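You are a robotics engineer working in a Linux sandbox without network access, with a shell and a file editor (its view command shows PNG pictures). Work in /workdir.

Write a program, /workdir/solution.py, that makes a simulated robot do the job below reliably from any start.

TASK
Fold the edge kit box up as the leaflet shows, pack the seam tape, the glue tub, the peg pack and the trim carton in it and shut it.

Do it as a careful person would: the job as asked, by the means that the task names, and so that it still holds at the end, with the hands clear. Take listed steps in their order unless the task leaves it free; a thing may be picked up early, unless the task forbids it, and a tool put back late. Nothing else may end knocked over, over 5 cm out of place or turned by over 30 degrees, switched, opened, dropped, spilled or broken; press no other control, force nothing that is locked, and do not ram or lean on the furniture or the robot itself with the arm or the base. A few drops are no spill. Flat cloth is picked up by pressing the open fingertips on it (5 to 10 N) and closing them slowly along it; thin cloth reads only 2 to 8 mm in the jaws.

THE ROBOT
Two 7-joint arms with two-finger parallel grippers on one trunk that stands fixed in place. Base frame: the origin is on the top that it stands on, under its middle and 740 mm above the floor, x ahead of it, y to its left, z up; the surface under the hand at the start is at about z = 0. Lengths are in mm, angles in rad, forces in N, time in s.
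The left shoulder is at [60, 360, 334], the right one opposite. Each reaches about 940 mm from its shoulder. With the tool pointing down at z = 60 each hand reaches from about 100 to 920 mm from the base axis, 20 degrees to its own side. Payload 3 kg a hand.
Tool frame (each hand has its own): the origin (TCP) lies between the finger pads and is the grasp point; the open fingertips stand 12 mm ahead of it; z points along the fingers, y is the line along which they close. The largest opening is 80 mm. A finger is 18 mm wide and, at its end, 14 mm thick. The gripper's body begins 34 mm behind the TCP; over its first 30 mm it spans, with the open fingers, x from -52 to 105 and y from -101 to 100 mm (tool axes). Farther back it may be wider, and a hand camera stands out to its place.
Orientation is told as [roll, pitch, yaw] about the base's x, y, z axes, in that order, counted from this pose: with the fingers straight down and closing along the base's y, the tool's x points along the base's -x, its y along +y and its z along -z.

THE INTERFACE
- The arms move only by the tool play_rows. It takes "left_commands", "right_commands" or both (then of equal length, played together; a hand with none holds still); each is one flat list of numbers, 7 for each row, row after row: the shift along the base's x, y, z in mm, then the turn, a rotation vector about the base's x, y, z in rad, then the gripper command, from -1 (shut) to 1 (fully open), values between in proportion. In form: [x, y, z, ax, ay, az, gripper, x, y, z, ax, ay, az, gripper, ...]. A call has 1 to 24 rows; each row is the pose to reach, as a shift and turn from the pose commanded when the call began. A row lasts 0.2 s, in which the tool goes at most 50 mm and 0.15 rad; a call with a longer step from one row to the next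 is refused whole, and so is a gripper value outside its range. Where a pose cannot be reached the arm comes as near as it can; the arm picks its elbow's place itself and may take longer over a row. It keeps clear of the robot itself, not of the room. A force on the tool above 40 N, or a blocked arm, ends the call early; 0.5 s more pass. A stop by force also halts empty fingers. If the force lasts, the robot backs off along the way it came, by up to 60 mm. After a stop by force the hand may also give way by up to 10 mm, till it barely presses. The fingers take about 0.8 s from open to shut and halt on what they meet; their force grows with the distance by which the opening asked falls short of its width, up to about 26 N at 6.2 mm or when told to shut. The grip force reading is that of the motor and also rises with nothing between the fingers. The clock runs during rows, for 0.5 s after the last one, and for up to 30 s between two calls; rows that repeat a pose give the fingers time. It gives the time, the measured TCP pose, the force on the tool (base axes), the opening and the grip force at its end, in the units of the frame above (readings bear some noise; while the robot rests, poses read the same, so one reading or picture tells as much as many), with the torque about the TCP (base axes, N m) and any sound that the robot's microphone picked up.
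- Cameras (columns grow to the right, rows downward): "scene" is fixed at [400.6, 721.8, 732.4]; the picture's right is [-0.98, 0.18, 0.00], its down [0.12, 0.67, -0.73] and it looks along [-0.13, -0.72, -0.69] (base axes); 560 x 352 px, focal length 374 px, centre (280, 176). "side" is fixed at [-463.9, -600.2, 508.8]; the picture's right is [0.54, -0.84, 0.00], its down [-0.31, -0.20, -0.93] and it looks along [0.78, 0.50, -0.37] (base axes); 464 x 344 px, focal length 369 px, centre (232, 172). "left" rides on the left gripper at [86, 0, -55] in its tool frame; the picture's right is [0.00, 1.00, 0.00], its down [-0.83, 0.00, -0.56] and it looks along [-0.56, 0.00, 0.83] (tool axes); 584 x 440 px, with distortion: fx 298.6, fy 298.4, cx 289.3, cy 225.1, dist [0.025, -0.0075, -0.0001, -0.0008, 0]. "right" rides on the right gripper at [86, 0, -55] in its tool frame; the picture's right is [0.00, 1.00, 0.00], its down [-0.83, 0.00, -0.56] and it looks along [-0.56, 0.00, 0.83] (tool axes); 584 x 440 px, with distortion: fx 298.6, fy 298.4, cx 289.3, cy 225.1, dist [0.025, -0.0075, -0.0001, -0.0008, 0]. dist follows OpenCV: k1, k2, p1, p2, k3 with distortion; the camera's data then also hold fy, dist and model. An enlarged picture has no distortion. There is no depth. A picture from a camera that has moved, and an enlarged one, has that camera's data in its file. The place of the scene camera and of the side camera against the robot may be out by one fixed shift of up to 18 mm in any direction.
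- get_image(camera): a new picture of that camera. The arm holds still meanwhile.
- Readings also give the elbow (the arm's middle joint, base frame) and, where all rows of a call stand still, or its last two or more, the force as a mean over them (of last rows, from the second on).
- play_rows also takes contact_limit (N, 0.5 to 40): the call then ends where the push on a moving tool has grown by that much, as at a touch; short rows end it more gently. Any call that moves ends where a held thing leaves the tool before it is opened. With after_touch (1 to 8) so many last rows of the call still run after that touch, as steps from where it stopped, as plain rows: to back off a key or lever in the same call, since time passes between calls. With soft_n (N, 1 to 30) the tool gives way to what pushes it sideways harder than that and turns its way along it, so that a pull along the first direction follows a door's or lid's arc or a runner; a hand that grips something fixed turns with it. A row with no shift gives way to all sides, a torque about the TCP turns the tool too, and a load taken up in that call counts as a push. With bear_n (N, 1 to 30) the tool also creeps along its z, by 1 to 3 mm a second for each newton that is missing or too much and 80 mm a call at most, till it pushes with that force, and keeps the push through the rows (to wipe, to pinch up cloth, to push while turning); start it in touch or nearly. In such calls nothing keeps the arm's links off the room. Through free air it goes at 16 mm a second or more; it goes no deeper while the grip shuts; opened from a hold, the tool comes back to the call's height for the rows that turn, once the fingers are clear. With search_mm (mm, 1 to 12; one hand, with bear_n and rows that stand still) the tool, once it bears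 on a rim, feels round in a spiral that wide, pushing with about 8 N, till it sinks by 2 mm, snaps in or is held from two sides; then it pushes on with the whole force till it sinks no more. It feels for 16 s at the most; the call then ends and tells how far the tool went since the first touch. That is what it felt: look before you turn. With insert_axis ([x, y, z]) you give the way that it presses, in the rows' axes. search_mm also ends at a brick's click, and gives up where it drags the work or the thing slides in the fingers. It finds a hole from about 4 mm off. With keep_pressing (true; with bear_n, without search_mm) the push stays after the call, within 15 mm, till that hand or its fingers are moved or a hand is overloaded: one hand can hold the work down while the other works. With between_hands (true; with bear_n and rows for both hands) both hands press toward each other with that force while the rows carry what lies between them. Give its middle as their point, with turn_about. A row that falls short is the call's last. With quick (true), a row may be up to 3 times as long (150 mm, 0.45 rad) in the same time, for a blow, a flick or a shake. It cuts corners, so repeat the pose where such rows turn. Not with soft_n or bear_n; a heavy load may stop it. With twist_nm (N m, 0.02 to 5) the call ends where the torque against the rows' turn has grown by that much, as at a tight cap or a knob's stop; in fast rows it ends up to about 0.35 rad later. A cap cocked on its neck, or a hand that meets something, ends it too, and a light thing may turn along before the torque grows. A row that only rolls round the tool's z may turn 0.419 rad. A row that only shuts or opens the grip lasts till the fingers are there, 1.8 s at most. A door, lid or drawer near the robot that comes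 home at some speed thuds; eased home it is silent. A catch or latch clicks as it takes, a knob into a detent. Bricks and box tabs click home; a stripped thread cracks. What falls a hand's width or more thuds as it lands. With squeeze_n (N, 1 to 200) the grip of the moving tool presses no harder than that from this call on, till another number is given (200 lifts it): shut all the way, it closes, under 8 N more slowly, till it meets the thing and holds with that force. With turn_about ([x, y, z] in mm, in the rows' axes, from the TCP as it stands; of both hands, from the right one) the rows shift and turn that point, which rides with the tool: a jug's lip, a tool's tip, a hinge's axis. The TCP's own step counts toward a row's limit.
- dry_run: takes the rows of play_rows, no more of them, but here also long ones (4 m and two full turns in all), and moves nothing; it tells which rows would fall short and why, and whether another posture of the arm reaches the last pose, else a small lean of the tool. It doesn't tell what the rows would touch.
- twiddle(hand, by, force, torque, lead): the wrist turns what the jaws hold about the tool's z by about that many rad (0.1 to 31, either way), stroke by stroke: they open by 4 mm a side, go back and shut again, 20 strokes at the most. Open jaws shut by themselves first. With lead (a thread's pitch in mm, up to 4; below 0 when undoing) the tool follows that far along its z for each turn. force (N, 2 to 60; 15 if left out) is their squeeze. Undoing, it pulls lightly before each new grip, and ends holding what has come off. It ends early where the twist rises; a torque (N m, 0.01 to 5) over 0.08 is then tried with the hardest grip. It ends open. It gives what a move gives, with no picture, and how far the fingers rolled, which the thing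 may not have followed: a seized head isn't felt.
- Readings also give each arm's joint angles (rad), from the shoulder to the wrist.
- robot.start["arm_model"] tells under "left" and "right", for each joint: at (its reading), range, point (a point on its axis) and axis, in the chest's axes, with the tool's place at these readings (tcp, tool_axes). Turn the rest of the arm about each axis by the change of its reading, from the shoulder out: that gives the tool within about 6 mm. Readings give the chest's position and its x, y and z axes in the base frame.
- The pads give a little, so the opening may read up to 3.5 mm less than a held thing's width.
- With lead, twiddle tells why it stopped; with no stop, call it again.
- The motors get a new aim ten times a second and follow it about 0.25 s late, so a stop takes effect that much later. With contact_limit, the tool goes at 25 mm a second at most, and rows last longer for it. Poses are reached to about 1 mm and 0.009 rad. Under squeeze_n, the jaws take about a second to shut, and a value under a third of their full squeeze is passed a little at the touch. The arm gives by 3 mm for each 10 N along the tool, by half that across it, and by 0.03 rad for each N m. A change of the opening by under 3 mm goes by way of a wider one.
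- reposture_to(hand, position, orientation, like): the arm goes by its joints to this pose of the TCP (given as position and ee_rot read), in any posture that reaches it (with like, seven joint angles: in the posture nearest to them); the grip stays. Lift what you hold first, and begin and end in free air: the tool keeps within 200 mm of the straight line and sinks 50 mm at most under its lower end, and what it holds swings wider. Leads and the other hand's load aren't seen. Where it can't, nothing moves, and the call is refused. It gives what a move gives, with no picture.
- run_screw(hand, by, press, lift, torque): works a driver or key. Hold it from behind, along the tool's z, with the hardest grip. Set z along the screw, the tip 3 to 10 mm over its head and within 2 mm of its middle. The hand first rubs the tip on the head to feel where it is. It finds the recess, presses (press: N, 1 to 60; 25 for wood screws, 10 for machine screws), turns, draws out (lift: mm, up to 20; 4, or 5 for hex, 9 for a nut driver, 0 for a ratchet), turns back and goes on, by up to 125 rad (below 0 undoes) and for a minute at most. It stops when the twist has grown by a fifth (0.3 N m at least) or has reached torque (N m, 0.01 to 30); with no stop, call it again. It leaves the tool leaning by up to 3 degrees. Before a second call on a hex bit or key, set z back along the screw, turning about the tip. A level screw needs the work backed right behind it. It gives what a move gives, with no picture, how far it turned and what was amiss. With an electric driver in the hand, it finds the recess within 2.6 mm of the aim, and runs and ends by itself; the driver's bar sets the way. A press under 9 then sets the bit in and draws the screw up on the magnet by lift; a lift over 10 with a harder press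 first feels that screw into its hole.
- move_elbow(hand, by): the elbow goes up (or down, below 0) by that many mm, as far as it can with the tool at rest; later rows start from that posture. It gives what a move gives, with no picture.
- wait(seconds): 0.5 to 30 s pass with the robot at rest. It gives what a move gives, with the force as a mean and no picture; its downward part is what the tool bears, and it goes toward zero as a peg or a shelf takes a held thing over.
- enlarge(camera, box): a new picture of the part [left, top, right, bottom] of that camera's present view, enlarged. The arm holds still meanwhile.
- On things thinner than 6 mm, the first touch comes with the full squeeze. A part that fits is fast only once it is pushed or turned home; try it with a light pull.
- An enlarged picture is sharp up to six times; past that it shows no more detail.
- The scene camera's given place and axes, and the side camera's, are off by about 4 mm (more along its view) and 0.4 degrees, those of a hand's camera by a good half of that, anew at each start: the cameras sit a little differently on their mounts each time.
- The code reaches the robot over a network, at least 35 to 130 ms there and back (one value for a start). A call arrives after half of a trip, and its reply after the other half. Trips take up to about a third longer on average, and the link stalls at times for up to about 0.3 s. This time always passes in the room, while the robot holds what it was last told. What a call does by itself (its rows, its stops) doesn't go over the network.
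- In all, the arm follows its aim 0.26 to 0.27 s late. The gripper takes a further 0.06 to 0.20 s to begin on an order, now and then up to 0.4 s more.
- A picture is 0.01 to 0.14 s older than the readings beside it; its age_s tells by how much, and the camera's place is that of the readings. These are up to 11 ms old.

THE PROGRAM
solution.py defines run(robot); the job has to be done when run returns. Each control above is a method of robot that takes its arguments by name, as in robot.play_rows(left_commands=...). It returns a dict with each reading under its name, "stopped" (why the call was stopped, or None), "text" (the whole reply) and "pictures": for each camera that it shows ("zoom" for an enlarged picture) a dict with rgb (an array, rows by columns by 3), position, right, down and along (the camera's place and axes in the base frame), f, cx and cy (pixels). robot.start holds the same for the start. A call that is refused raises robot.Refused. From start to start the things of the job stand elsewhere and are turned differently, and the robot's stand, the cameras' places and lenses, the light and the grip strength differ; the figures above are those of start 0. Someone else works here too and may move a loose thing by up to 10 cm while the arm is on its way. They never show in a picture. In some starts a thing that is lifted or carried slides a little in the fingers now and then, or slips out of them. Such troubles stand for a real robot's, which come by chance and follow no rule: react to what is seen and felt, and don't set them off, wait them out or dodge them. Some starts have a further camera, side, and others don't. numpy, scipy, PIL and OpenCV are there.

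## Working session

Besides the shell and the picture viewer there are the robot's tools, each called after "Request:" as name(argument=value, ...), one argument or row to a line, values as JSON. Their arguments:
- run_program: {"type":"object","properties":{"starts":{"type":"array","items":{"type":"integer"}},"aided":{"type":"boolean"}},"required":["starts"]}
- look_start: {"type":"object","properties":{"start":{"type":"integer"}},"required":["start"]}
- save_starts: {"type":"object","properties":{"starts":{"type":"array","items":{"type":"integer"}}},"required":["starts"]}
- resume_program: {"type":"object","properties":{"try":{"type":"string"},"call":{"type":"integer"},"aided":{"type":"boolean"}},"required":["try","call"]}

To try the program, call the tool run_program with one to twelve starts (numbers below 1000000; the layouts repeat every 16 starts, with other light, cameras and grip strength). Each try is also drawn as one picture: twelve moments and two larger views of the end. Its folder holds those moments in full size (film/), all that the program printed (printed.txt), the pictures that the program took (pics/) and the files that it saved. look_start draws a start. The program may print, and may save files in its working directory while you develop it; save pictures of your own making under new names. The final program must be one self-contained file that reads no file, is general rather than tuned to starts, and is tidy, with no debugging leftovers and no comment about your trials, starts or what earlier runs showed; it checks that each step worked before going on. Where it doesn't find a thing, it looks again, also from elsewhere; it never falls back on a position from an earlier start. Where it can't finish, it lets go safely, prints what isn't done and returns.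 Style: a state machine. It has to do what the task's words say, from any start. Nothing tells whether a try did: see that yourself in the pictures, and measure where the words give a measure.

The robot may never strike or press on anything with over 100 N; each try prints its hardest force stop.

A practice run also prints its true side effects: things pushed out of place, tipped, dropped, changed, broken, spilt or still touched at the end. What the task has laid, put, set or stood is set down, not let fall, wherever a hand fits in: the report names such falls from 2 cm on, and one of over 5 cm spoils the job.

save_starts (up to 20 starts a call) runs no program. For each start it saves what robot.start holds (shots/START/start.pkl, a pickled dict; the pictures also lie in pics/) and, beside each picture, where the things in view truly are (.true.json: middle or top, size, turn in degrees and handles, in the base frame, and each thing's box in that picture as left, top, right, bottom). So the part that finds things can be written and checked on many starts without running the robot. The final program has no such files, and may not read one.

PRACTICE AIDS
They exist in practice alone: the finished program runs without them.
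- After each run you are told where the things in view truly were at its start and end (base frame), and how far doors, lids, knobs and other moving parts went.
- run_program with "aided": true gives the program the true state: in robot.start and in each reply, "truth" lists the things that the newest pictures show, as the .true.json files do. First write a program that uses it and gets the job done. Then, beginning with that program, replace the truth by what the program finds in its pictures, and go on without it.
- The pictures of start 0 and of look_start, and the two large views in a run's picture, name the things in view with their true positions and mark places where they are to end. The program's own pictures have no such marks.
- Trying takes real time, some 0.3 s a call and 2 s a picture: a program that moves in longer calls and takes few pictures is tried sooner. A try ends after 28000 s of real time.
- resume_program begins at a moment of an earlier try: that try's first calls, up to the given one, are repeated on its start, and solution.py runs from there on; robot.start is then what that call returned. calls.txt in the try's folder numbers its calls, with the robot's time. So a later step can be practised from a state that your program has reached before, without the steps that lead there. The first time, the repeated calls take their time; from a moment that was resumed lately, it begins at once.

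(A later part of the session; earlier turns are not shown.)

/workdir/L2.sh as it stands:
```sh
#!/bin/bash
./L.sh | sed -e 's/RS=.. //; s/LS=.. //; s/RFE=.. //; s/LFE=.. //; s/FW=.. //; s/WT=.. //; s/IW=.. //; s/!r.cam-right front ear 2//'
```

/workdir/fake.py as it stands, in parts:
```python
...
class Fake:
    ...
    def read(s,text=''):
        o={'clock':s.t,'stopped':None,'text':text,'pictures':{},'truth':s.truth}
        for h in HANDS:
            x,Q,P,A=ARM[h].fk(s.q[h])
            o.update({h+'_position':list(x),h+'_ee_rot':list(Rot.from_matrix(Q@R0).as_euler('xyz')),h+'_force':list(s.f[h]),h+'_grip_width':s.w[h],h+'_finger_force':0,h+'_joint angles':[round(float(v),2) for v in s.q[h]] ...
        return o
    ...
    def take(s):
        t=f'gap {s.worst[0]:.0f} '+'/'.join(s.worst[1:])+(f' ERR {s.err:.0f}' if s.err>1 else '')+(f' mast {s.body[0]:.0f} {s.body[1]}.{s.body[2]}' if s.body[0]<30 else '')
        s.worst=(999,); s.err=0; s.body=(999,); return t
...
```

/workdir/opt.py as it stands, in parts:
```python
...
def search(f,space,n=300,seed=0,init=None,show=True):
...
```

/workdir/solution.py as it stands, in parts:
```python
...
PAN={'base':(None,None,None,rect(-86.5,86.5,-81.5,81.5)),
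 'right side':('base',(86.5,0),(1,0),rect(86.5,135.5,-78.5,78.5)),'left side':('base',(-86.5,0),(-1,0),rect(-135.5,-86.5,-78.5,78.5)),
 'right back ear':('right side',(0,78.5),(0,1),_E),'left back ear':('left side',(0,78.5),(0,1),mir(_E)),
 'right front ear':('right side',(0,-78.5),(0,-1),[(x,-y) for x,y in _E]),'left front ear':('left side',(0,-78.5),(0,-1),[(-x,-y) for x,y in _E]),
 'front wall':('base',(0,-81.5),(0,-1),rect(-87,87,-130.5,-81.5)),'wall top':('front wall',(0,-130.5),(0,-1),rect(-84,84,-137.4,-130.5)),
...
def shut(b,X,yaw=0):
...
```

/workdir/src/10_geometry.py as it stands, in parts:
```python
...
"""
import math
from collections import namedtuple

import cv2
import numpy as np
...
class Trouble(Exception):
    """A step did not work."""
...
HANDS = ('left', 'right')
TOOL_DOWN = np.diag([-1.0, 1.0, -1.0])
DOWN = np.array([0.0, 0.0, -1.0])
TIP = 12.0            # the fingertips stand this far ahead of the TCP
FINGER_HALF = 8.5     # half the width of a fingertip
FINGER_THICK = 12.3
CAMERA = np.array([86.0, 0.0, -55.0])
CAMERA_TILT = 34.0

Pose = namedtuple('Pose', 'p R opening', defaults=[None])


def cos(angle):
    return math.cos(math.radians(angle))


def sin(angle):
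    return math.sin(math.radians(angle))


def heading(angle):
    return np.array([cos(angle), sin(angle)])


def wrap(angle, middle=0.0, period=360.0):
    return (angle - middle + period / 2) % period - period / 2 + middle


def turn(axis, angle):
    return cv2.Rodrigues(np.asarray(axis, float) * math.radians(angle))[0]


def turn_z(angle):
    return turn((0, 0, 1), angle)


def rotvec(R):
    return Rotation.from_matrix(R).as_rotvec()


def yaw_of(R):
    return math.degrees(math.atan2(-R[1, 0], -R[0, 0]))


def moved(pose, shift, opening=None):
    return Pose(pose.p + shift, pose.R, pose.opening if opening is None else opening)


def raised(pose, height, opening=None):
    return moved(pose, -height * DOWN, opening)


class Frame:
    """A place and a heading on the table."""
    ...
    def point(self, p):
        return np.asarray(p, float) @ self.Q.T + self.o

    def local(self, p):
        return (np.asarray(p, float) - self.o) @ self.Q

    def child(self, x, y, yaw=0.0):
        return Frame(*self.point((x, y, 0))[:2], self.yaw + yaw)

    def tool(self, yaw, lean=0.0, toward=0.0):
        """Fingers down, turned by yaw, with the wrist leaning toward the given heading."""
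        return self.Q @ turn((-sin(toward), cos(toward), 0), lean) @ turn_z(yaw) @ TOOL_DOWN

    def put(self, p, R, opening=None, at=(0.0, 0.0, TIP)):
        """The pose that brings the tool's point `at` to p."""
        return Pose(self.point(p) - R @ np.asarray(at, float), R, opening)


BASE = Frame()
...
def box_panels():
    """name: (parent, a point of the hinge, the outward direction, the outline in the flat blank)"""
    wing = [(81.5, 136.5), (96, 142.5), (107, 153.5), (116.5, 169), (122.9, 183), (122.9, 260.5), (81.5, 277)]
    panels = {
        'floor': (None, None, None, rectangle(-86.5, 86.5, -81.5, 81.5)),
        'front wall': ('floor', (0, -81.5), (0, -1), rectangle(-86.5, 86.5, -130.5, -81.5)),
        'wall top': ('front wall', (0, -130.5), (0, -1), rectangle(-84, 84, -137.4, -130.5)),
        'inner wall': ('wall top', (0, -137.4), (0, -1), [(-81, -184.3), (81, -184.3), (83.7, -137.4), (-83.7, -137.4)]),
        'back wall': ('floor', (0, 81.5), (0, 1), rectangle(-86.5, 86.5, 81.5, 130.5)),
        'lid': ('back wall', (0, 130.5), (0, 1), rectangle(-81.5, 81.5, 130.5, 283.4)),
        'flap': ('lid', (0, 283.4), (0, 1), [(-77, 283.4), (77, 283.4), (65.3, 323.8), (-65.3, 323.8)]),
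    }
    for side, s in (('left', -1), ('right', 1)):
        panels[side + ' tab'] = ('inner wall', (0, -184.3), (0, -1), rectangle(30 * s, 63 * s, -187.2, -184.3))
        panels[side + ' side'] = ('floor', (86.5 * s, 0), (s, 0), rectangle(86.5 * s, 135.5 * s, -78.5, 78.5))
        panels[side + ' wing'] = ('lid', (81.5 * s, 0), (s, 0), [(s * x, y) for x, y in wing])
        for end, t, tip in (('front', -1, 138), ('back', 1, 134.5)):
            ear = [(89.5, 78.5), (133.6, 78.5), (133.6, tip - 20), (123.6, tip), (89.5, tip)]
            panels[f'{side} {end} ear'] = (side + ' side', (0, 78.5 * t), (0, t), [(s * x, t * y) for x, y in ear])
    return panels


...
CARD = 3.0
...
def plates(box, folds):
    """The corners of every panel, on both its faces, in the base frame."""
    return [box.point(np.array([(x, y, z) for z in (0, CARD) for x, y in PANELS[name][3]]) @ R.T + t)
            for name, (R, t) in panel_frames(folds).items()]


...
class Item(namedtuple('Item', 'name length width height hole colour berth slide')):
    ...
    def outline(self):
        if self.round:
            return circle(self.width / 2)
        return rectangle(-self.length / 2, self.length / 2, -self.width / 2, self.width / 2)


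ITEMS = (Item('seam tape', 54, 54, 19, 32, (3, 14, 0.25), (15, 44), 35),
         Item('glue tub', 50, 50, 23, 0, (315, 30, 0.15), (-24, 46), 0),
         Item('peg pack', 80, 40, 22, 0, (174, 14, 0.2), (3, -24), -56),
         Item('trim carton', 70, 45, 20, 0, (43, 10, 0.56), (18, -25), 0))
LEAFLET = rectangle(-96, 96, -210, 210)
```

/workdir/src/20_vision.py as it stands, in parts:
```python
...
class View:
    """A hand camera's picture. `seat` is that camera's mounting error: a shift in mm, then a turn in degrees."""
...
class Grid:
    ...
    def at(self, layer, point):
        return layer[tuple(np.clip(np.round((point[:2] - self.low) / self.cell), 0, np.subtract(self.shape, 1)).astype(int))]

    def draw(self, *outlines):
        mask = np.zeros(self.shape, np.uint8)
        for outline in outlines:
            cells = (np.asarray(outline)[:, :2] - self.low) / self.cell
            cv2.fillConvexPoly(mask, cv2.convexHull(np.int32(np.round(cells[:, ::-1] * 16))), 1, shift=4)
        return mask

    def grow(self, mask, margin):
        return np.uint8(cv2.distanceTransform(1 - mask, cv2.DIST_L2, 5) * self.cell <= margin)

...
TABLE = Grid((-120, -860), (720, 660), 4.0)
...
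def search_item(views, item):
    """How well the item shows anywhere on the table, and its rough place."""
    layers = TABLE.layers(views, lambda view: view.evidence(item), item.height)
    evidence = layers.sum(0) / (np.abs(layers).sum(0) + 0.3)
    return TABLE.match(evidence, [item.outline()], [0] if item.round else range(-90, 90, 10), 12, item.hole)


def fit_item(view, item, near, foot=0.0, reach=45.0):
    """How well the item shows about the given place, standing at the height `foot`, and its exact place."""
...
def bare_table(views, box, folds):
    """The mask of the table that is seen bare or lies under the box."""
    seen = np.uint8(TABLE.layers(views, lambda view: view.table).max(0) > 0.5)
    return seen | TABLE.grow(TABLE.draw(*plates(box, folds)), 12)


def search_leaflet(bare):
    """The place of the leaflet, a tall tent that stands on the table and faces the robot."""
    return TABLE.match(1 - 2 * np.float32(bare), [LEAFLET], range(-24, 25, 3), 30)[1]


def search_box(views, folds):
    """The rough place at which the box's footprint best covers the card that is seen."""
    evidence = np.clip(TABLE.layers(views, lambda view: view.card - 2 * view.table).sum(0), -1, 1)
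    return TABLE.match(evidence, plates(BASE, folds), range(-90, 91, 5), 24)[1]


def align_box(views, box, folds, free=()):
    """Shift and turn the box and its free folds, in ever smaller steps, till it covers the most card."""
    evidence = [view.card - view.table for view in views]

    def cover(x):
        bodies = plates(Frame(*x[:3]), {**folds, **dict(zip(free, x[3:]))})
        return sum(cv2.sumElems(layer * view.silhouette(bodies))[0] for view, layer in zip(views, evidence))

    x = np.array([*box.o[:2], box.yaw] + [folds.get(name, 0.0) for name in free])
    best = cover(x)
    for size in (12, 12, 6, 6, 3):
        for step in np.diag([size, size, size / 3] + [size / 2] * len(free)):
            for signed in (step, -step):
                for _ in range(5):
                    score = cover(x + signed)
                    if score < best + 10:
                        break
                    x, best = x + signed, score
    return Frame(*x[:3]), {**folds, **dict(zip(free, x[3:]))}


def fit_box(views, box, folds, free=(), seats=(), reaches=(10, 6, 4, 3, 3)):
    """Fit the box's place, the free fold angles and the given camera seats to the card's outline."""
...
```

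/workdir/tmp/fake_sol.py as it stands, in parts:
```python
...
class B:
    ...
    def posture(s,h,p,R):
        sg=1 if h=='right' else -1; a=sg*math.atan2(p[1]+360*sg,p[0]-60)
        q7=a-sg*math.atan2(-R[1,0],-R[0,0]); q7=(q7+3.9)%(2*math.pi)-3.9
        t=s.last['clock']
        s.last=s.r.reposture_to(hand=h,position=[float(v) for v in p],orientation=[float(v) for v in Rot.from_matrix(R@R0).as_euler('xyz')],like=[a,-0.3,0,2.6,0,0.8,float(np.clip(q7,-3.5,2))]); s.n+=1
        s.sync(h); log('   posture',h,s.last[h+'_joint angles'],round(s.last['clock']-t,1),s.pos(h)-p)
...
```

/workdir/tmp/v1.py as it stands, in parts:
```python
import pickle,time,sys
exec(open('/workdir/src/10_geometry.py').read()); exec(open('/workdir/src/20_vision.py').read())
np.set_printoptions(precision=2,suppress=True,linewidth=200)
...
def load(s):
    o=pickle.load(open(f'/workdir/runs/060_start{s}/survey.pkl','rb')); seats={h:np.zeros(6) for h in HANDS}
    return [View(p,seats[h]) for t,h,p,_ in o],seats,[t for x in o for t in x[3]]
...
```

```bash
cd /workdir; for r in 053 054 058; do d=$(ls -d runs/${r}_* | head -1); echo "== $d"; sed -e 's/RS=.. //; s/LS=.. //; s/RFE=.. //; s/LFE=.. //; s/FW=.. //; s/WT=.. //; s/IW=.. //; s/!r.cam-right front ear 2//; s/q5.*//' $d/log.txt | cut -c1-215 | tail -22; done
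```

```text
== runs/053_start1
2 t589/99 holder off L(0.6,33.1,130.3) F(0.2,0.8,1.6) R(34.4,-132.4,105.3) F(-0.2,-0.3,0.3) | RBE=92 LBE=91 BW=90 LID=34 RLW=90 LLW=90 LF=51 | 320,29,-20  
6 t593/105 swung L(-9.4,15.6,88.3) F(-0.5,-0.8,1.5) R(45.7,-121.5,105.1) F(-0.5,0.0,-0.8) | RBE=92 LBE=91 BW=90 LID=62 RLW=90 LLW=90 LF=51 | 306,24,-20  
8 t597/112 caught L(-9.4,15.5,88.1) F(-0.5,0.4,-0.4) R(35.0,-87.6,94.5) F(0.6,0.2,-0.1) | RBE=92 LBE=91 BW=90 LID=64 RLW=90 LLW=90 LF=67 | 307,27,-19  
10 t601/119 backed L(-10.6,92.0,32.4) F(0.7,0.5,0.6) R(35.0,-87.8,94.7) F(0.8,-0.5,1.6) | RBE=92 LBE=91 BW=90 LID=62 RLW=90 LLW=90 LF=73 | 306,24,-19  
11 t602/121 flap 69 68 L(-10.6,92.3,32.6) F(-0.2,1.4,0.5) R(34.1,-86.4,84.6) F(0.6,-1.4,1.3) | RBE=92 LBE=91 BW=90 LID=65 RLW=90 LLW=90 LF=79 | 305,25,-19  
12 t604/122 flap 70 80 L(-10.6,92.3,32.6) F(-0.2,0.9,-0.2) R(34.6,-83.2,79.4) F(0.4,-1.3,0.9) | RBE=92 LBE=91 BW=90 LID=66 RLW=90 LLW=90 LF=86 | 306,25,-19  
13 t605/123 flap 70 92 L(-10.7,92.4,32.6) F(0.5,1.2,-0.2) R(34.8,-79.1,76.9) F(-0.2,-2.0,1.1) | RBE=92 LBE=91 BW=90 LID=67 RLW=90 LLW=90 LF=93 | 306,25,-19  
14 t606/125 flap 70 105 L(-10.6,92.6,32.5) F(-0.5,2.0,-0.7) R(34.6,-73.5,75.1) F(0.8,-2.2,1.6) | RBE=92 LBE=90 BW=89 LID=68 RLW=90 LLW=90 LF=102 | 306,24,-19  
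15 t607/128 flap 74 104 L(-10.6,92.4,32.5) F(-0.6,2.1,0.3) R(35.0,-75.4,65.0) F(0.4,-2.4,1.2) | RBE=92 LBE=90 BW=89 LID=72 RLW=90 LLW=90 LF=101 | 306,24,-19  
16 t608/130 flap 77 101 L(-10.6,92.4,32.5) F(-0.1,2.0,0.1) R(34.4,-77.0,57.4) F(-0.1,-0.8,2.9) | RBE=92 LBE=90 BW=89 LID=75 RLW=90 LLW=90 LF=100 | 305,24,-19  
17 t610/132 flap 80 98 L(-10.4,92.4,32.9) F(-1.0,1.9,0.9) R(34.3,-77.2,55.7) F(-1.8,1.1,18.6) | RBE=92 LBE=90 BW=88 LID=76 RLW=90 LLW=90 LF=100 | 305,24,-19  
18 t612/135 above L(-10.5,92.0,32.4) F(-0.9,0.3,0.2) R(33.9,-87.8,96.0) F(0.6,-0.8,1.1) | RBE=90 LBE=90 BW=84 LID=67 RLW=90 LLW=90 LF=73 | 304,21,-19  
20 t615/140 above L(-10.5,92.0,32.4) F(-0.1,0.2,-0.3) R(34.0,-87.9,95.8) F(-0.2,-0.3,0.4) | RBE=90 LBE=90 BW=84 LID=67 RLW=90 LLW=90 LF=73 | 304,21,-19  
22 t620/146 pressed L(-10.7,91.8,32.6) F(-0.1,-0.5,-0.2) R(34.9,-56.7,54.7) F(0.6,0.3,-0.5) | RBE=89 LBE=89 BW=62 LID=46 RLW=90 LLW=89 LF=73 | 297,4,-20  !l.body-lid -3 !l.body-right lid wing -2 !l.body-left lid win
23 t622/149 pressed L(-10.7,91.9,32.5) F(0.2,0.2,0.4) R(34.6,-56.8,29.7) F(-0.1,0.2,-0.1) | RBE=89 LBE=89 BW=62 LID=46 RLW=90 LLW=89 LF=73 | 297,4,-20  !l.body-lid -3 !l.body-right lid wing -2 !l.body-left lid wing 
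25 t624/153 off L(-10.0,90.7,112.2) F(0.8,-0.2,-0.2) R(34.2,-56.7,109.5) F(0.5,0.1,-0.8) | RBE=89 LBE=89 BW=54 LID=44 RLW=90 LLW=89 LF=64 | 296,0,-20  !l.small-lid -7 !l.body-right lid wing -2 !l.body-left lid wing 
26 t645/174 later L(-9.9,90.8,112.2) F(0.0,0.2,-0.0) R(34.2,-56.8,109.4) F(-0.0,-0.0,0.0) | RBE=89 LBE=89 BW=54 LID=44 RLW=90 LLW=89 LF=64 | 296,0,-20  !l.small-lid -7 !l.body-right lid wing -2 !l.body-left lid wing
27 t665/197 later L(-9.9,90.8,112.2) F(0.0,0.1,0.1) R(34.2,-56.8,109.4) F(0.0,-0.0,0.0) | RBE=89 LBE=89 BW=54 LID=44 RLW=90 LLW=89 LF=64 | 296,0,-20  !l.small-lid -7 !l.body-right lid wing -2 !l.body-left lid wing -
28 t686/220 later L(-9.9,90.8,112.2) F(0.0,0.1,0.1) R(34.3,-56.8,109.4) F(0.0,0.0,0.0) | RBE=89 LBE=89 BW=54 LID=44 RLW=90 LLW=89 LF=64 | 296,0,-20  !l.small-lid -7 !l.body-right lid wing -2 !l.body-left lid wing -2
== runs/054_start1
2 t604/31 shifted L(-9.6,92.0,32.3) F(-0.5,1.0,-0.3) R(24.8,-76.0,102.5) F(0.1,-1.7,1.4) | RBE=92 LBE=90 BW=86 LID=62 RLW=90 LLW=90 LF=89 | 297,26,-20  
3 t605/33 flap 68 88 L(-9.6,92.0,32.3) F(0.6,0.6,0.0) R(24.2,-74.3,97.1) F(1.7,-1.4,1.2) | RBE=92 LBE=90 BW=86 LID=63 RLW=90 LLW=90 LF=94 | 297,26,-20  
4 t606/34 flap 69 105 L(-9.6,92.0,32.3) F(0.0,1.2,-0.3) R(24.1,-72.6,92.6) F(0.1,-1.5,1.4) | RBE=92 LBE=90 BW=86 LID=64 RLW=90 LLW=90 LF=99 | 297,26,-20  
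5 t608/37 flap 74 106 L(-9.6,91.9,32.3) F(-0.0,2.8,0.4) R(24.8,-76.7,79.2) F(1.4,-0.6,0.8) | RBE=92 LBE=90 BW=86 LID=70 RLW=90 LLW=90 LF=98 | 297,25,-20  
6 t609/39 flap 78 102 L(-9.6,92.0,32.3) F(-0.1,2.1,-0.7) R(24.4,-77.7,68.9) F(-0.5,-2.1,0.3) | RBE=92 LBE=90 BW=86 LID=74 RLW=90 LLW=90 LF=99 | 297,26,-20  
7 t611/41 flap 82 98 L(-9.6,92.0,32.3) F(-1.4,2.5,-0.2) R(24.3,-79.3,58.6) F(-0.7,-2.5,-0.8) | RBE=92 LBE=90 BW=86 LID=78 RLW=90 LLW=90 LF=97 | 297,26,-20  
   NOTE ['stopped in row 10 (right hand): the force on the tool passed its limit at 46 N (the readings are from after the stop); the commanded pose is now the measured one']
8 t613/46 left over L(-32.0,65.6,78.5) F(-0.4,3.5,1.1) R(26.1,-94.4,57.6) F(1.0,-4.5,2.5) | RBE=89 LBE=89 BW=88 LID=75 RLW=90 LLW=90 LF=110 | 277,18,-13 t14  
9 t616/50 left down L(-36.6,50.1,50.1) F(-3.1,22.8,-6.5) R(27.1,-99.5,58.5) F(3.5,-23.0,6.4) | RBE=89 LBE=89 BW=86 LID=78 RLW=90 LLW=90 LF=125 | 270,-10,-9 t3  
   resync right [ -3.3 -13.8  -1.1]
10 t618/53 right off L(-34.8,40.6,52.6) F(0.3,2.0,-0.4) R(25.9,-118.3,72.4) F(-0.6,-2.0,1.1) | RBE=89 LBE=89 BW=85 LID=72 RLW=90 LLW=90 LF=114 | 266,-20,-10 t5  
11 t619/55 left down L(-35.3,41.8,48.5) F(-0.2,1.6,-1.1) R(25.9,-118.3,72.3) F(-0.1,-0.6,0.5) | RBE=89 LBE=89 BW=85 LID=71 RLW=90 LLW=90 LF=111 | 266,-20,-10 t3  
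12 t622/58 pressed L(-35.2,42.0,26.9) F(-0.0,1.3,0.6) R(26.0,-118.2,72.4) F(0.3,-1.2,0.7) | RBE=89 LBE=89 BW=85 LID=71 RLW=90 LLW=90 LF=106 | 265,-21,-10  !l.body-lid 2 !l.body-left lid wing 2 
15 t629/67 off L(-35.1,42.0,147.2) F(1.4,0.9,0.1) R(25.0,-118.9,192.1) F(0.5,-0.8,1.0) | RBE=89 LBE=88 BW=52 LID=55 RLW=90 LLW=90 LF=112 | 271,13,-10 t47  !l.body-lid -1 !l.body-lid flap -1 
16 t645/79 later L(-35.3,42.0,147.0) F(-0.0,1.4,-0.7) R(24.9,-118.9,192.0) F(0.1,-1.4,0.4) | RBE=89 LBE=88 BW=52 LID=55 RLW=90 LLW=90 LF=112 | 271,13,-10 t47  !l.body-lid -1 !l.body-lid flap -1 
17 t660/90 later L(-35.3,42.0,147.0) F(-0.2,1.5,-0.7) R(24.9,-118.9,192.0) F(0.1,-1.4,0.5) | RBE=89 LBE=88 BW=52 LID=55 RLW=90 LLW=90 LF=112 | 271,13,-10 t47  !l.body-lid -1 !l.body-lid flap -1 
18 t676/104 later L(-35.3,42.0,147.0) F(-0.1,1.5,-0.6) R(24.9,-118.9,192.0) F(0.2,-1.5,0.5) | RBE=89 LBE=88 BW=52 LID=55 RLW=90 LLW=90 LF=112 | 271,13,-10 t47  !l.body-lid -1 !l.body-lid flap -1 
== runs/058_start1
[305.9  23.8   0. ] -20.07005602636646
3 t597/25 near L(-15.2,3.7,86.1) F(0.6,-0.1,1.6) R(19.7,-101.7,112.3) F(-0.4,0.1,0.2) | RBE=92 LBE=91 BW=90 LID=63 RLW=90 LLW=90 LF=51 | 297,15,-20  
4 t599/28 flap 66 51 L(-15.1,3.9,86.0) F(-0.4,1.7,0.5) R(19.8,-90.1,98.3) F(-0.4,-2.4,0.3) | RBE=92 LBE=91 BW=90 LID=64 RLW=90 LLW=90 LF=72 | 297,17,-20  
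5 t600/29 flap 67 70 L(-14.5,3.4,83.7) F(-0.1,-0.0,-1.4) R(19.8,-85.6,89.3) F(-0.8,0.2,-0.1) | RBE=92 LBE=90 BW=90 LID=67 RLW=90 LLW=90 LF=70 | 301,24,-19  
6 t604/36 flap 68 88 L(-14.9,3.0,82.8) F(0.4,0.4,2.0) R(20.3,-80.7,80.8) F(-1.2,-1.9,0.8) | RBE=92 LBE=90 BW=90 LID=70 RLW=90 LLW=90 LF=74 | 303,30,-19  
7 t606/38 flap 69 105 L(-14.5,2.9,81.7) F(0.8,2.8,1.2) R(19.7,-73.4,75.3) F(0.5,-2.5,0.0) | RBE=92 LBE=90 BW=89 LID=73 RLW=90 LLW=90 LF=84 | 304,32,-19  
8 t608/41 flap 73 105 L(-15.2,0.1,75.5) F(0.1,0.0,1.2) R(19.7,-75.3,67.8) F(0.3,0.0,-0.3) | RBE=92 LBE=90 BW=88 LID=78 RLW=90 LLW=90 LF=67 | 304,35,-19  
9 t609/44 flap 77 102 L(-14.8,-1.5,69.0) F(-0.1,0.1,1.0) R(20.6,-77.0,61.4) F(0.1,0.4,0.5) | RBE=92 LBE=90 BW=89 LID=82 RLW=90 LLW=90 LF=60 | 305,36,-19  
10 t610/45 flap 81 98 L(-14.5,-2.9,63.4) F(-0.1,-1.0,3.8) R(20.5,-78.9,59.7) F(0.9,0.1,-0.4) | RBE=92 LBE=90 BW=90 LID=84 RLW=90 LLW=90 LF=48 | 305,36,-19  
12 t613/51 right off L(-14.5,-2.9,63.0) F(-0.1,-0.5,2.3) R(19.4,-131.4,91.0) F(-0.5,-0.3,0.7) | RBE=92 LBE=90 BW=90 LID=85 RLW=90 LLW=90 LF=47 | 305,36,-19  
13 t616/54 down L(-14.3,-1.9,53.2) F(-4.5,3.8,24.7) R(19.5,-131.4,91.0) F(0.1,-0.2,0.7) | RBE=92 LBE=90 BW=89 LID=92 RLW=90 LLW=90 LF=-55 | 305,36,-19  
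14 t618/58 pressed L(-14.1,-2.3,55.2) F(-1.4,3.7,10.4) R(19.5,-131.4,91.0) F(0.1,0.0,0.0) | RBE=92 LBE=89 BW=87 LID=93 RLW=90 LLW=90 LF=-28 | 305,35,-19  
17 t625/67 easing L(-14.1,-3.6,56.7) F(1.0,0.6,2.0) | RBE=92 LBE=89 BW=88 LID=92 RLW=90 LLW=90 LF=-11 | 305,34,-19  
   resync left [-1.2 -0.6 -2.7]
19 t628/70 easing L(-14.5,-3.4,57.8) F(-0.3,-0.3,0.6) | RBE=92 LBE=89 BW=87 LID=91 RLW=90 LLW=90 LF=-7 | 305,34,-19  
21 t630/74 easing L(-13.7,-3.9,60.6) F(0.3,0.3,0.5) | RBE=92 LBE=89 BW=87 LID=90 RLW=90 LLW=90 LF=-7 | 305,33,-19  
23 t634/79 easing L(-14.1,-4.7,70.4) F(0.2,-0.4,0.8) | RBE=92 LBE=89 BW=87 LID=84 RLW=90 LLW=90 LF=-7 | 304,32,-19  
25 t636/85 off L(-14.9,56.1,201.2) F(0.0,-0.4,0.5) R(19.5,-131.4,90.9) F(-0.2,-0.2,0.1) | RBE=92 LBE=88 BW=87 LID=58 RLW=90 LLW=90 LF=-6 | 303,30,-20  
26 t657/108 later Lbackear=88.3 Llidwing=89.9 Lside=89.3 Rlidwing=89.7 Rside=89.3 frontwall=89.4 innerwall=89.6 lid=57.7 lidflap=-6.2 walltop=89.5 | box 303,30 -20 L(-14.8,56.1,201.0) F(0.0,0.1,0.0) R(19.5,-131.4,90
27 t678/130 later Lbackear=88.3 Llidwing=89.9 Lside=89.3 Rlidwing=89.7 Rside=89.3 frontwall=89.4 innerwall=89.7 lid=57.7 lidflap=-6.2 walltop=89.5 | box 303,30 -20 L(-14.8,56.1,201.0) F(-0.0,0.1,0.1) R(19.5,-131.4,9
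28 t698/157 later Lbackear=88.3 Llidwing=89.8 Lside=89.2 Rlidwing=89.7 Rside=89.3 frontwall=89.4 innerwall=89.7 lid=57.7 lidflap=-6.1 walltop=89.5 | box 303,30 -20 L(-14.8,56.1,201.0) F(-0.0,0.1,0.0) R(19.5,-131.4,9
29 t719/185 later Lbackear=88.3 Llidwing=89.8 Lside=89.2 Rlidwing=89.6 Rside=89.2 frontwall=89.4 innerwall=89.7 lid=57.7 lidflap=-6.1 walltop=89.5 | box 303,30 -20 L(-14.8,56.1,201.0) F(-0.0,0.1,0.0) R(19.5,-131.4,9
```

```bash
cd /workdir; cat > src/30_motion.py <<'EOF'
# ---------------------------------------------------------------- motion

SHOULDER = {'left': np.array([60.0, 360.0]), 'right': np.array([60.0, -360.0])}
HOME = {'left': Pose(np.array([310.0, 170.0, 260.0]), BASE.tool(-90), 80),
        'right': Pose(np.array([310.0, -170.0, 260.0]), BASE.tool(90), 80)}
ROWS_PER_CALL = 24
FULL_SQUEEZE = 200


def wrist_yaw(hand, pose):
    """The tool's yaw, counted within the range that the wrist can turn through at that place."""
    x, y = pose.p[:2] - SHOULDER[hand]
    return wrap(yaw_of(pose.R), math.degrees(math.atan2(y, x)) + (45 if hand == 'right' else -45))


def route(hand, start, goal):
    """The way from one pose to another on which the wrist turns round its free side."""
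    yaws = [wrist_yaw(hand, pose) for pose in (start, goal)]
    if abs(yaws[0] - yaws[1]) < 135:
        return [goal]
    return [Pose((start.p + goal.p) / 2, BASE.tool(sum(yaws) / 2)), goal]


class Arms:
    """Plays paths of poses and keeps track of the pose that each hand was last told to take."""

    def __init__(self, robot):
        self.robot, self.reply = robot, robot.start
        self.aim = {hand: self.pose(hand) for hand in HANDS}

    def call(self, control, **arguments):
        try:
            return getattr(self.robot, control)(**arguments)
        except self.robot.Refused as refusal:
            raise Trouble(f'{control} was refused: {refusal}') from None

    def pose(self, hand):
        R = Rotation.from_euler('xyz', self.reply[hand + '_ee_rot']).as_matrix() @ TOOL_DOWN
        return Pose(np.array(self.reply[hand + '_position'], float), R, self.width(hand))

    def tip(self, hand):
        pose = self.pose(hand)
        return pose.p + TIP * pose.R[:, 2]

    def width(self, hand):
        return self.reply[hand + '_grip_width']

    def force(self, hand):
        return np.array(self.reply.get(hand + '_mean force', self.reply[hand + '_force']), float)

    def sync(self, hand):
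        self.aim[hand] = self.pose(hand)._replace(opening=self.aim[hand].opening)

    def keys(self, hand, path):
        """The present aim and the path, with the opening filled in where a pose leaves it as it is."""
        keys = [self.aim[hand]]
        for pose in path:
            keys.append(pose if pose.opening is not None else pose._replace(opening=keys[-1].opening))
        return keys

    def rows(self, hand, path, step, spin):
        """Poses along the path, at most `step` mm and `spin` degrees apart, and closer at both ends."""
        keys = self.keys(hand, path)
        legs = [(b.p - a.p, rotvec(b.R @ a.R.T)) for a, b in zip(keys, keys[1:])]
        spans = [max(np.linalg.norm(shift) / step, math.degrees(np.linalg.norm(twist)) / spin) for shift, twist in legs]
        spans = [span if span > 1e-6 else 1.0 for span in spans]
        ends, slowest = np.cumsum(spans), min(1.0, 5 / step)
        rows, done, pace = [], 0.0, 0.0
        while done < ends[-1] - 1e-6:
            pace = min(1.0, pace + max(slowest, 0.34), max(slowest, 0.4 * (ends[-1] - done)))
            done = min(ends[-1], done + pace)
            k = int(np.searchsorted(ends, done - 1e-9))
            part = 1 - (ends[k] - done) / spans[k]
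            R = Rotation.from_rotvec(part * legs[k][1]).as_matrix() @ keys[k].R
            rows.append(Pose(keys[k].p + part * legs[k][0], R, keys[k + 1].opening))
        return rows

    def commands(self, hand, rows):
        aim = self.aim[hand]
        return [float(value) for row in rows
                for value in (*(row.p - aim.p), *rotvec(row.R @ aim.R.T), np.clip(row.opening / 40 - 1, -1, 1))]

    def play(self, paths, step=35.0, spin=7.5, **options):
        """Follow a path with one hand or both. Tells whether a touch ended the move; other stops are trouble."""
        paths = {hand: self.rows(hand, path, step, spin) for hand, path in paths.items()}
        done, length = 0, max(map(len, paths.values()))
        while done < length:
            numbers = range(done, min(length, done + ROWS_PER_CALL))
            batch = {hand: [rows[min(k, len(rows) - 1)] for k in numbers] for hand, rows in paths.items()}
            self.reply = self.call('play_rows', **options,
                                   **{hand + '_commands': self.commands(hand, rows) for hand, rows in batch.items()})
            stop, short = self.reply['stopped'], 'out of reach' in self.reply['text']
            for hand, rows in batch.items():
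                self.aim[hand] = rows[-1]
                astray = np.linalg.norm(self.pose(hand).p - rows[-1].p) > 2.5 > np.linalg.norm(self.force(hand))
                if stop or short or astray or 'bear_n' in options:
                    self.sync(hand)
            if stop and 'as much as was asked' in stop:
                return True
            if short or (stop and 'left the tool' not in stop):
                raise Trouble(stop or 'a pose is out of reach')
            row = re.search(r'row (\d+)', stop or '')
            done += int(row.group(1)) if row else len(numbers)
        return False

    def move(self, hand, *path, **options):
        return self.play({hand: path}, **options)

    def shift(self, hand, by, **options):
        return self.move(hand, moved(self.aim[hand], by), **options)

    def stay(self, hand, rows, opening=None, **options):
        self.move(hand, *[raised(self.aim[hand], 0, opening)] * rows, step=1, **options)

    def settle(self, hand, pose, step):
        """Go to a pose in free air and take out what the arm misses it by."""
        self.move(hand, pose, step=step)
        for _ in range(2):
            if np.linalg.norm(self.pose(hand).p - pose.p) > 0.25:
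                self.sync(hand)
                self.move(hand, pose, step=2)

    def bear(self, hand, force, rows, **options):
        self.stay(hand, rows, bear_n=force, insert_axis=DOWN.tolist(), **options)

    def wait(self, seconds):
        self.reply = self.call('wait', seconds=seconds)

    def reaches(self, hand, path):
        reply = self.call('dry_run', **{hand + '_commands': self.commands(hand, self.keys(hand, path)[1:])})
        return f'{hand} hand would fall short' not in reply

    def rise(self, height, hands=HANDS):
        """Straight up, till the TCP is at least that high."""
        for hand in hands:
            self.sync(hand)
        paths = {hand: [raised(self.aim[hand], height - self.aim[hand].p[2])]
                 for hand in hands if self.aim[hand].p[2] < height - 1}
        if paths:
            self.play(paths, step=20)

    def travel(self, **goals):
        self.play({hand: route(hand, self.aim[hand], goal) for hand, goal in goals.items()})

    def home(self):
        """Both hands high over the work, with the elbows in their plain posture."""
        self.rise(120)
        self.travel(**HOME)
        for hand, side in zip(HANDS, (-1, 1)):
            joints = self.reply[hand + '_joint angles']
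            if abs(joints[2]) > 0.05 or abs(joints[4]) > 0.08:
                x, y = HOME[hand].p[:2] - SHOULDER[hand]
                bearing = side * math.atan2(y, x)
                self.reply = self.call('reposture_to', hand=hand, position=HOME[hand].p.tolist(),
                                       orientation=[0.0, 0.0, side * math.pi / 2],
                                       like=[bearing, -0.3, 0.0, 2.6, 0.0, 0.8, bearing - math.pi / 2])
            self.sync(hand)


EOF
sed -i 's/^import math$/import math\nimport re/' src/10_geometry.py; ls shots | tr '\n' ' '; ls shots/10 shots/10/pics; grep -h "left the tool" runs/*/log.txt | head -3; grep -h "mean" runs/059_start1/calls.txt | head -3; head -c 600 runs/059_start1/calls.txt; python3 -c "
import pickle; S=pickle.load(open('shots/0/start.pkl','rb')); print(S.keys())"
```

```text
0 1 10 11 12 13 14 15 2 3 4 5 6 7 8 9 shots/10:
pics
start.pkl

shots/10/pics:
000_left.json
000_left.png
000_left.true.json
000_right.json
000_right.png
000_right.true.json
000_scene.json
000_scene.png
000_scene.true.json
000_side.json
000_side.png
000_side.true.json
   NOTE ['stopped in row 2 (right hand): the held thing left the tool; the commanded pose is now the measured one']
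1 5.0 s play_rows
2 5.2 s get_image
3 7.6 s play_rows
4 8.5 s play_rows
5 9.3 s play_rows
6 11.8 s play_rows
7 13.1 s play_rows
8 15.5 s play_rows
9 16.6 s play_rows
10 20.2 s play_rows
11 21.1 s play_rows
12 22.5 s play_rows
13 24.9 s play_rows
14 25.1 s get_image
15 30.5 s play_rows
16 31.9 s play_rows
17 34.2 s play_rows
18 36.0 s play_rows
19 37.9 s play_rows
20 39.4 s play_rows
21 42.0 s play_rows
22 43.4 s play_rows
23 44.2 s play_rows
24 45.1 s play_rows
25 47.3 s play_rows
26 48.9 s play_rows
27 51.0 s play_rows
28 52.2 s play_rows
29 54.1 s play_rows
30 56.5 s play_rows
31 60.4 s playdict_keys(['stopped', 'text', 'clock', 'left_position', 'left_ee_rot', 'left_force', 'left_ft_torque', 'left_grip_width', 'left_finger_force', 'left_joint angles', 'left_elbow', 'right_position', 'right_ee_rot', 'right_force', 'right_ft_torque', 'right_grip_width', 'right_finger_force', 'right_joint angles', 'right_elbow', 'chest position', 'chest axes', 'pictures', 'arm_model'])
```

```bash
cd /workdir; cat > src/40_bench.py <<'EOF'
# ---------------------------------------------------------------- what the cameras have shown

TRAY = {name: 90.0 for name in ('left side', 'right side', 'left front ear', 'right front ear',
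                                'front wall', 'wall top', 'inner wall')}


def camera_over(x, y, z):
    """The pose in which the hand's camera looks straight down from that place."""
    return BASE.put((x, y, z), BASE.tool(0, CAMERA_TILT, 0), 80, CAMERA)


class Bench:
    """Looks at the table and keeps what is known of the box, the items and their surroundings."""

    def __init__(self, arms):
        self.arms = arms
        self.seats = {hand: np.zeros(6) for hand in HANDS}
        self.box, self.folds, self.hoped, self.locked = None, {}, {}, set()
        self.places, self.bare, self.leaflet, self.wall = {}, None, None, None
        self.tours = 0

    def view(self, hand):
        return View(self.arms.call('get_image', camera=hand)['pictures'][hand], self.seats[hand])

    def views(self):
        return [self.view(hand) for hand in HANDS]

    def tour(self):
        """Pictures of the whole table, taken from other places each time."""
        dx, dy = ((0, 0), (30, -110), (-20, 60))[self.tours % 3]
        self.tours += 1
        self.arms.rise(320)
        stations = ((BASE.put((400, 150 + dy, 318), TOOL_DOWN, 80), BASE.put((400, -280 + dy, 318), TOOL_DOWN, 80)),
                    (camera_over(260 + dx, 20 + dy, 450), camera_over(260 + dx, -330 + 2 * dy, 450)),
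                    (camera_over(260 + dx, 310, 420), camera_over(260 + dx, -30, 420)))
        views = []
        for left, right in stations:
            self.arms.travel(left=left, right=right)
            views += self.views()
        self.arms.home()
        return views + self.views()

    def survey(self):
        """Find the flat blank, by which the cameras are set right, and all that stands round it."""
        views = self.tour()
        fit = fit_box(views, *align_box(views, search_box(views, {}), {})[1:], seats=list(self.seats.values()))
        if fit.matched < 500 or fit.share < 0.8:
            raise Trouble('the flat box is not found')
        self.box, self.bare = fit.box, bare_table(views, fit.box, {})
        self.leaflet = search_leaflet(self.bare)
        self.wall = TABLE.places()[self.bare.sum(1) > 40, 0, 0].max()
        self.find_items(views, ITEMS)
        spots = TABLE.draw(*(footprint(item, place) for item, place in self.places.items()))
        self.bare |= TABLE.grow(spots, 25)

    def find_items(self, views, items):
        for item in items:
            score, place = search_item(views, item)
            if score < 0.6:
                raise Trouble(f'the {item.name} is not found')
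            self.places[item] = place

    def find_box(self, views):
        """Find the box again, with its folds as they were or as the last step should have left them."""
        before = {**dict.fromkeys(self.hoped, 0.0), **self.folds}
        guesses = [{**before, **self.hoped}] + [before] * bool(self.hoped)
        free = [name for name in before if name not in self.locked and not name.endswith('ear')]
        for start in (lambda folds: self.box, lambda folds: search_box(views, folds)):
            _, box, folds = max((align_box(views, start(folds), folds, free) for folds in guesses), key=lambda a: a[0])
            fit = fit_box(views, box, folds, free)
            if fit.matched > 50 and fit.share > 0.7:
                self.box, self.folds, self.hoped = fit.box, fit.folds, {}
                return True
        return False

    def look(self):
        """Take the hands out of the way and see where and how the box stands."""
        self.arms.home()
        if not (self.find_box(self.views()) or self.find_box(self.tour())):
            raise Trouble('the box is not found')

    def glance(self):
        """See where the box stands without moving the hands."""
        if not self.find_box(self.views()):
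            raise Trouble('the box is not where it was')

    def angle(self, name):
        return self.folds.get(name, 0.0)

    def expect(self, name, low, high):
        if not low <= self.angle(name) <= high:
            raise Trouble(f'the {name} stands at {self.angle(name):.0f} degrees')

    def clears(self, pose):
        """Whether a hand in that pose keeps off the leaflet and the wall behind the table."""
        points = pose.p + HAND_POINTS @ pose.R.T
        x, y, z = self.leaflet.local(points).T
        in_tent = (np.abs(y) < 225) & (np.abs(x) < 96 * (1 - z / 265) + 15)
        return not in_tent.any() and points[:, 0].max() < self.wall - 8


EOF
cat > src/50_folding.py <<'EOF'
# ---------------------------------------------------------------- folding

# The places of the box at which both hands reach what a step needs.
SIDES_AT = Frame(275, -48, 0)
EAR_AT = Frame(275, -52, 12)
FRONT_AT = Frame(295, -20, 27)
BACK_AT = Frame(285, -195, -6)
WING_AT = Frame(330, -100, 33)
PACK_AT = Frame(320, -66, -12)

SPRING_BACK = 0.58   # a crease comes to rest at this share of the angle that it was held at
SIDE = {'left': -1, 'right': 1}
OTHER = {'left': 'right', 'right': 'left'}
FAR_EDGE = (-FINGER_HALF, 0.0, TIP)   # the fingertips' edge that faces away from the camera


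class Rake:
    """Two open fingers side by side that lift a flat panel by its edge and fold it.

    In its frame the hinge runs along y and x points to the panel's edge. Finger 1 leads, on the side `lead`.
    """

    def __init__(self, frame, length, opening, lead, yaw=180):
        self.frame, self.length, self.opening, self.lead = frame, length, opening, lead
        self.upright = turn_z(yaw) @ TOOL_DOWN
        self.half = opening / 2 + FINGER_THICK

    def corner(self, finger):
        return self.upright.T @ (-FINGER_HALF, finger * self.lead * self.half, -TIP)

    def pose(self, finger, p, yaw=0.0, roll=0.0, lean=0.0):
        R = turn_z(yaw * self.lead) @ turn((1, 0, 0), roll * self.lead) @ turn((0, 1, 0), lean) @ self.upright
        return self.frame.put(p, self.frame.Q @ R, self.opening, self.corner(finger))

    def where(self, finger, pose):
        return self.frame.local(pose.p + pose.R @ self.corner(finger))

    def against(self, angle, offset, most_lean):
        """The pose that holds the panel at that angle; the hinge lies `offset` farther out than was seen."""
        lean = np.interp(angle, (60, 138), (0, most_lean))
        overlap = np.interp(angle, (45, 85), (5, 10))
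        edge = self.length * heading(angle) + CARD / 2 * heading(angle - 90)
        x, z = edge - overlap * heading(max(angle, 90 + lean) if angle > 90 + lean else 90 - lean)
        return self.pose(0, (x + offset, 0, z + CARD / 2), lean=lean)


def lid_point(wall, lid, along, flap=0.0, out=0.0):
    """y and z of a point on the outside of the lid, or of the flap if it lies `out` from the flap's hinge."""
    last = wall + lid + (flap if out else 0)
    return ((81.5, CARD / 2) + 49 * heading(wall) + along * heading(wall + lid) + out * heading(last)
            + CARD / 2 * heading(last - 90))


def from_behind(box, x, place, lean, opening):
    """The left hand behind the lid with its fingers side by side and their front edge at that y and z."""
    return box.put((x, *place), box.tool(-90, lean, 90), opening, FAR_EDGE)


class Folder:
    """The steps that fold and shut the box."""

    def __init__(self, arms, bench):
        self.arms, self.bench = arms, bench

    # -- holding and carrying

    def hold_down(self, hand, x, y, R):
        box = self.bench.box
        self.arms.move(hand, box.put((x, y, 30), R, 0), box.put((x, y, 15), R))
        if not self.arms.move(hand, box.put((x, y, -5), R), contact_limit=3, step=2):
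            raise Trouble('the holding hand finds nothing to press on')
        self.arms.bear(hand, 25, 4, keep_pressing=True)

    def side_grip(self, box, hand, side, lean, height=24.0, opening=0.0):
        y = -45 if hand == 'right' else 25
        return box.put((86.5 * SIDE[side], y, height), box.tool(90 * SIDE[hand], lean, -90 * SIDE[hand]), opening)

    def check_pinch(self, hand, what):
        if not 0.8 < self.arms.width(hand) < 5:
            raise Trouble(f'the {what} is not between the fingers')

    def hold_side(self, hand, side, lean, goal=None):
        """Pinch a side wall and carry the box by it to the goal, if there is one."""
        box, slant = self.bench.box, 25 * cos(self.bench.angle(side + ' side'))
        grip = self.side_grip(box, hand, side, lean)
        astride = moved(grip, box.Q[:, 0] * SIDE[side] * slant, 36)
        self.arms.travel(**{hand: raised(astride, 60)})
        self.arms.move(hand, astride, step=15)
        self.arms.move(hand, *[grip] * 5, squeeze_n=FULL_SQUEEZE)
        self.check_pinch(hand, side + ' side')
        if goal:
            self.arms.move(hand, self.side_grip(goal, hand, side, lean, 24.5), step=11, spin=2.3)
            self.check_pinch(hand, side + ' side')
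            self.bench.box = goal

    def let_go(self, hand):
        self.arms.stay(hand, 3, 32)

    def carry_blank(self, goal):
        """Carry the flat blank with a fingertip's edge in each of its two slots."""
        def grip(box, height, opening=None):
            return box.put((0, -75.2, height), box.tool(90, 35, 90), opening, FAR_EDGE)

        arms, box = self.arms, self.bench.box
        arms.travel(right=grip(box, 110, 80))
        self.bench.glance()
        box = self.bench.box
        arms.settle('right', grip(box, 8), step=25)
        arms.move('right', grip(box, -3), contact_limit=3, step=1)
        arms.bear('right', 4, 3)
        arms.stay('right', 4, 0, squeeze_n=15)
        if not 52 < arms.width('right') < 62:
            raise Trouble('the fingers missed the slots')
        slots = box.point((0, -75.2, 0)) * (0, 2 / 3, 0) + goal.point((0, -75.2, 0)) * (1, 1 / 3, 0)
        straightened = Frame(*slots[:2], goal.yaw).child(0, 75.2)
        arms.move('right', grip(box, 3), step=2)
        arms.move('right', grip(straightened, 3), grip(goal, 3), step=10, spin=2.3)
        arms.move('right', grip(goal, 1), step=2)
        arms.stay('right', 3, 80)
        self.bench.box = goal

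    def bring(self, goal):
        """See to it that the box stands at the goal."""
        def is_there():
            box = self.bench.box
            return np.linalg.norm(box.o - goal.o) < 12 and abs(box.yaw - goal.yaw) < 3.5

        if not is_there():
            standing = [side for side in ('right', 'left') if self.bench.angle(side + ' side') > 60]
            if standing:
                self.hold_side('right', standing[0], 18, goal)
                self.let_go('right')
            else:
                self.carry_blank(goal)
            self.bench.look()
            if not is_there():
                raise Trouble('the box did not come along')
        return self.bench.box

    # -- creasing a flat panel

    def lift_edge(self, hand, rake, lifts):
        """Bear against the panel's cut edge and take it up by friction, one finger after the other.

        `lifts` lists the angle, force and pace of each stage. Gives how much farther out the edge lay than was seen.
        """
        arms, out, length, y = self.arms, rake.frame.Q[:, 0], rake.length, rake.lead * rake.half
        yaw, roll = math.degrees(2.7 / rake.half), math.degrees(2.3 / rake.half) - 0.5
        inward = (-out).tolist()
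        arms.move(hand, rake.pose(1, (length + 6, y, 30), yaw), rake.pose(1, (length + 6, y, 7), yaw))
        arms.settle(hand, rake.pose(1, (length + 4, y, 1), yaw, -0.5), step=1.5)
        if not arms.shift(hand, -11 * out, step=0.8, contact_limit=2.5):
            raise Trouble('the finger finds no edge')
        arms.stay(hand, 5, bear_n=8, insert_axis=inward)
        spot = rake.where(1, arms.pose(hand)) + (0, 0, 4.5)
        arms.move(hand, rake.pose(1, spot, yaw, roll), rake.pose(1, spot, 0, roll),
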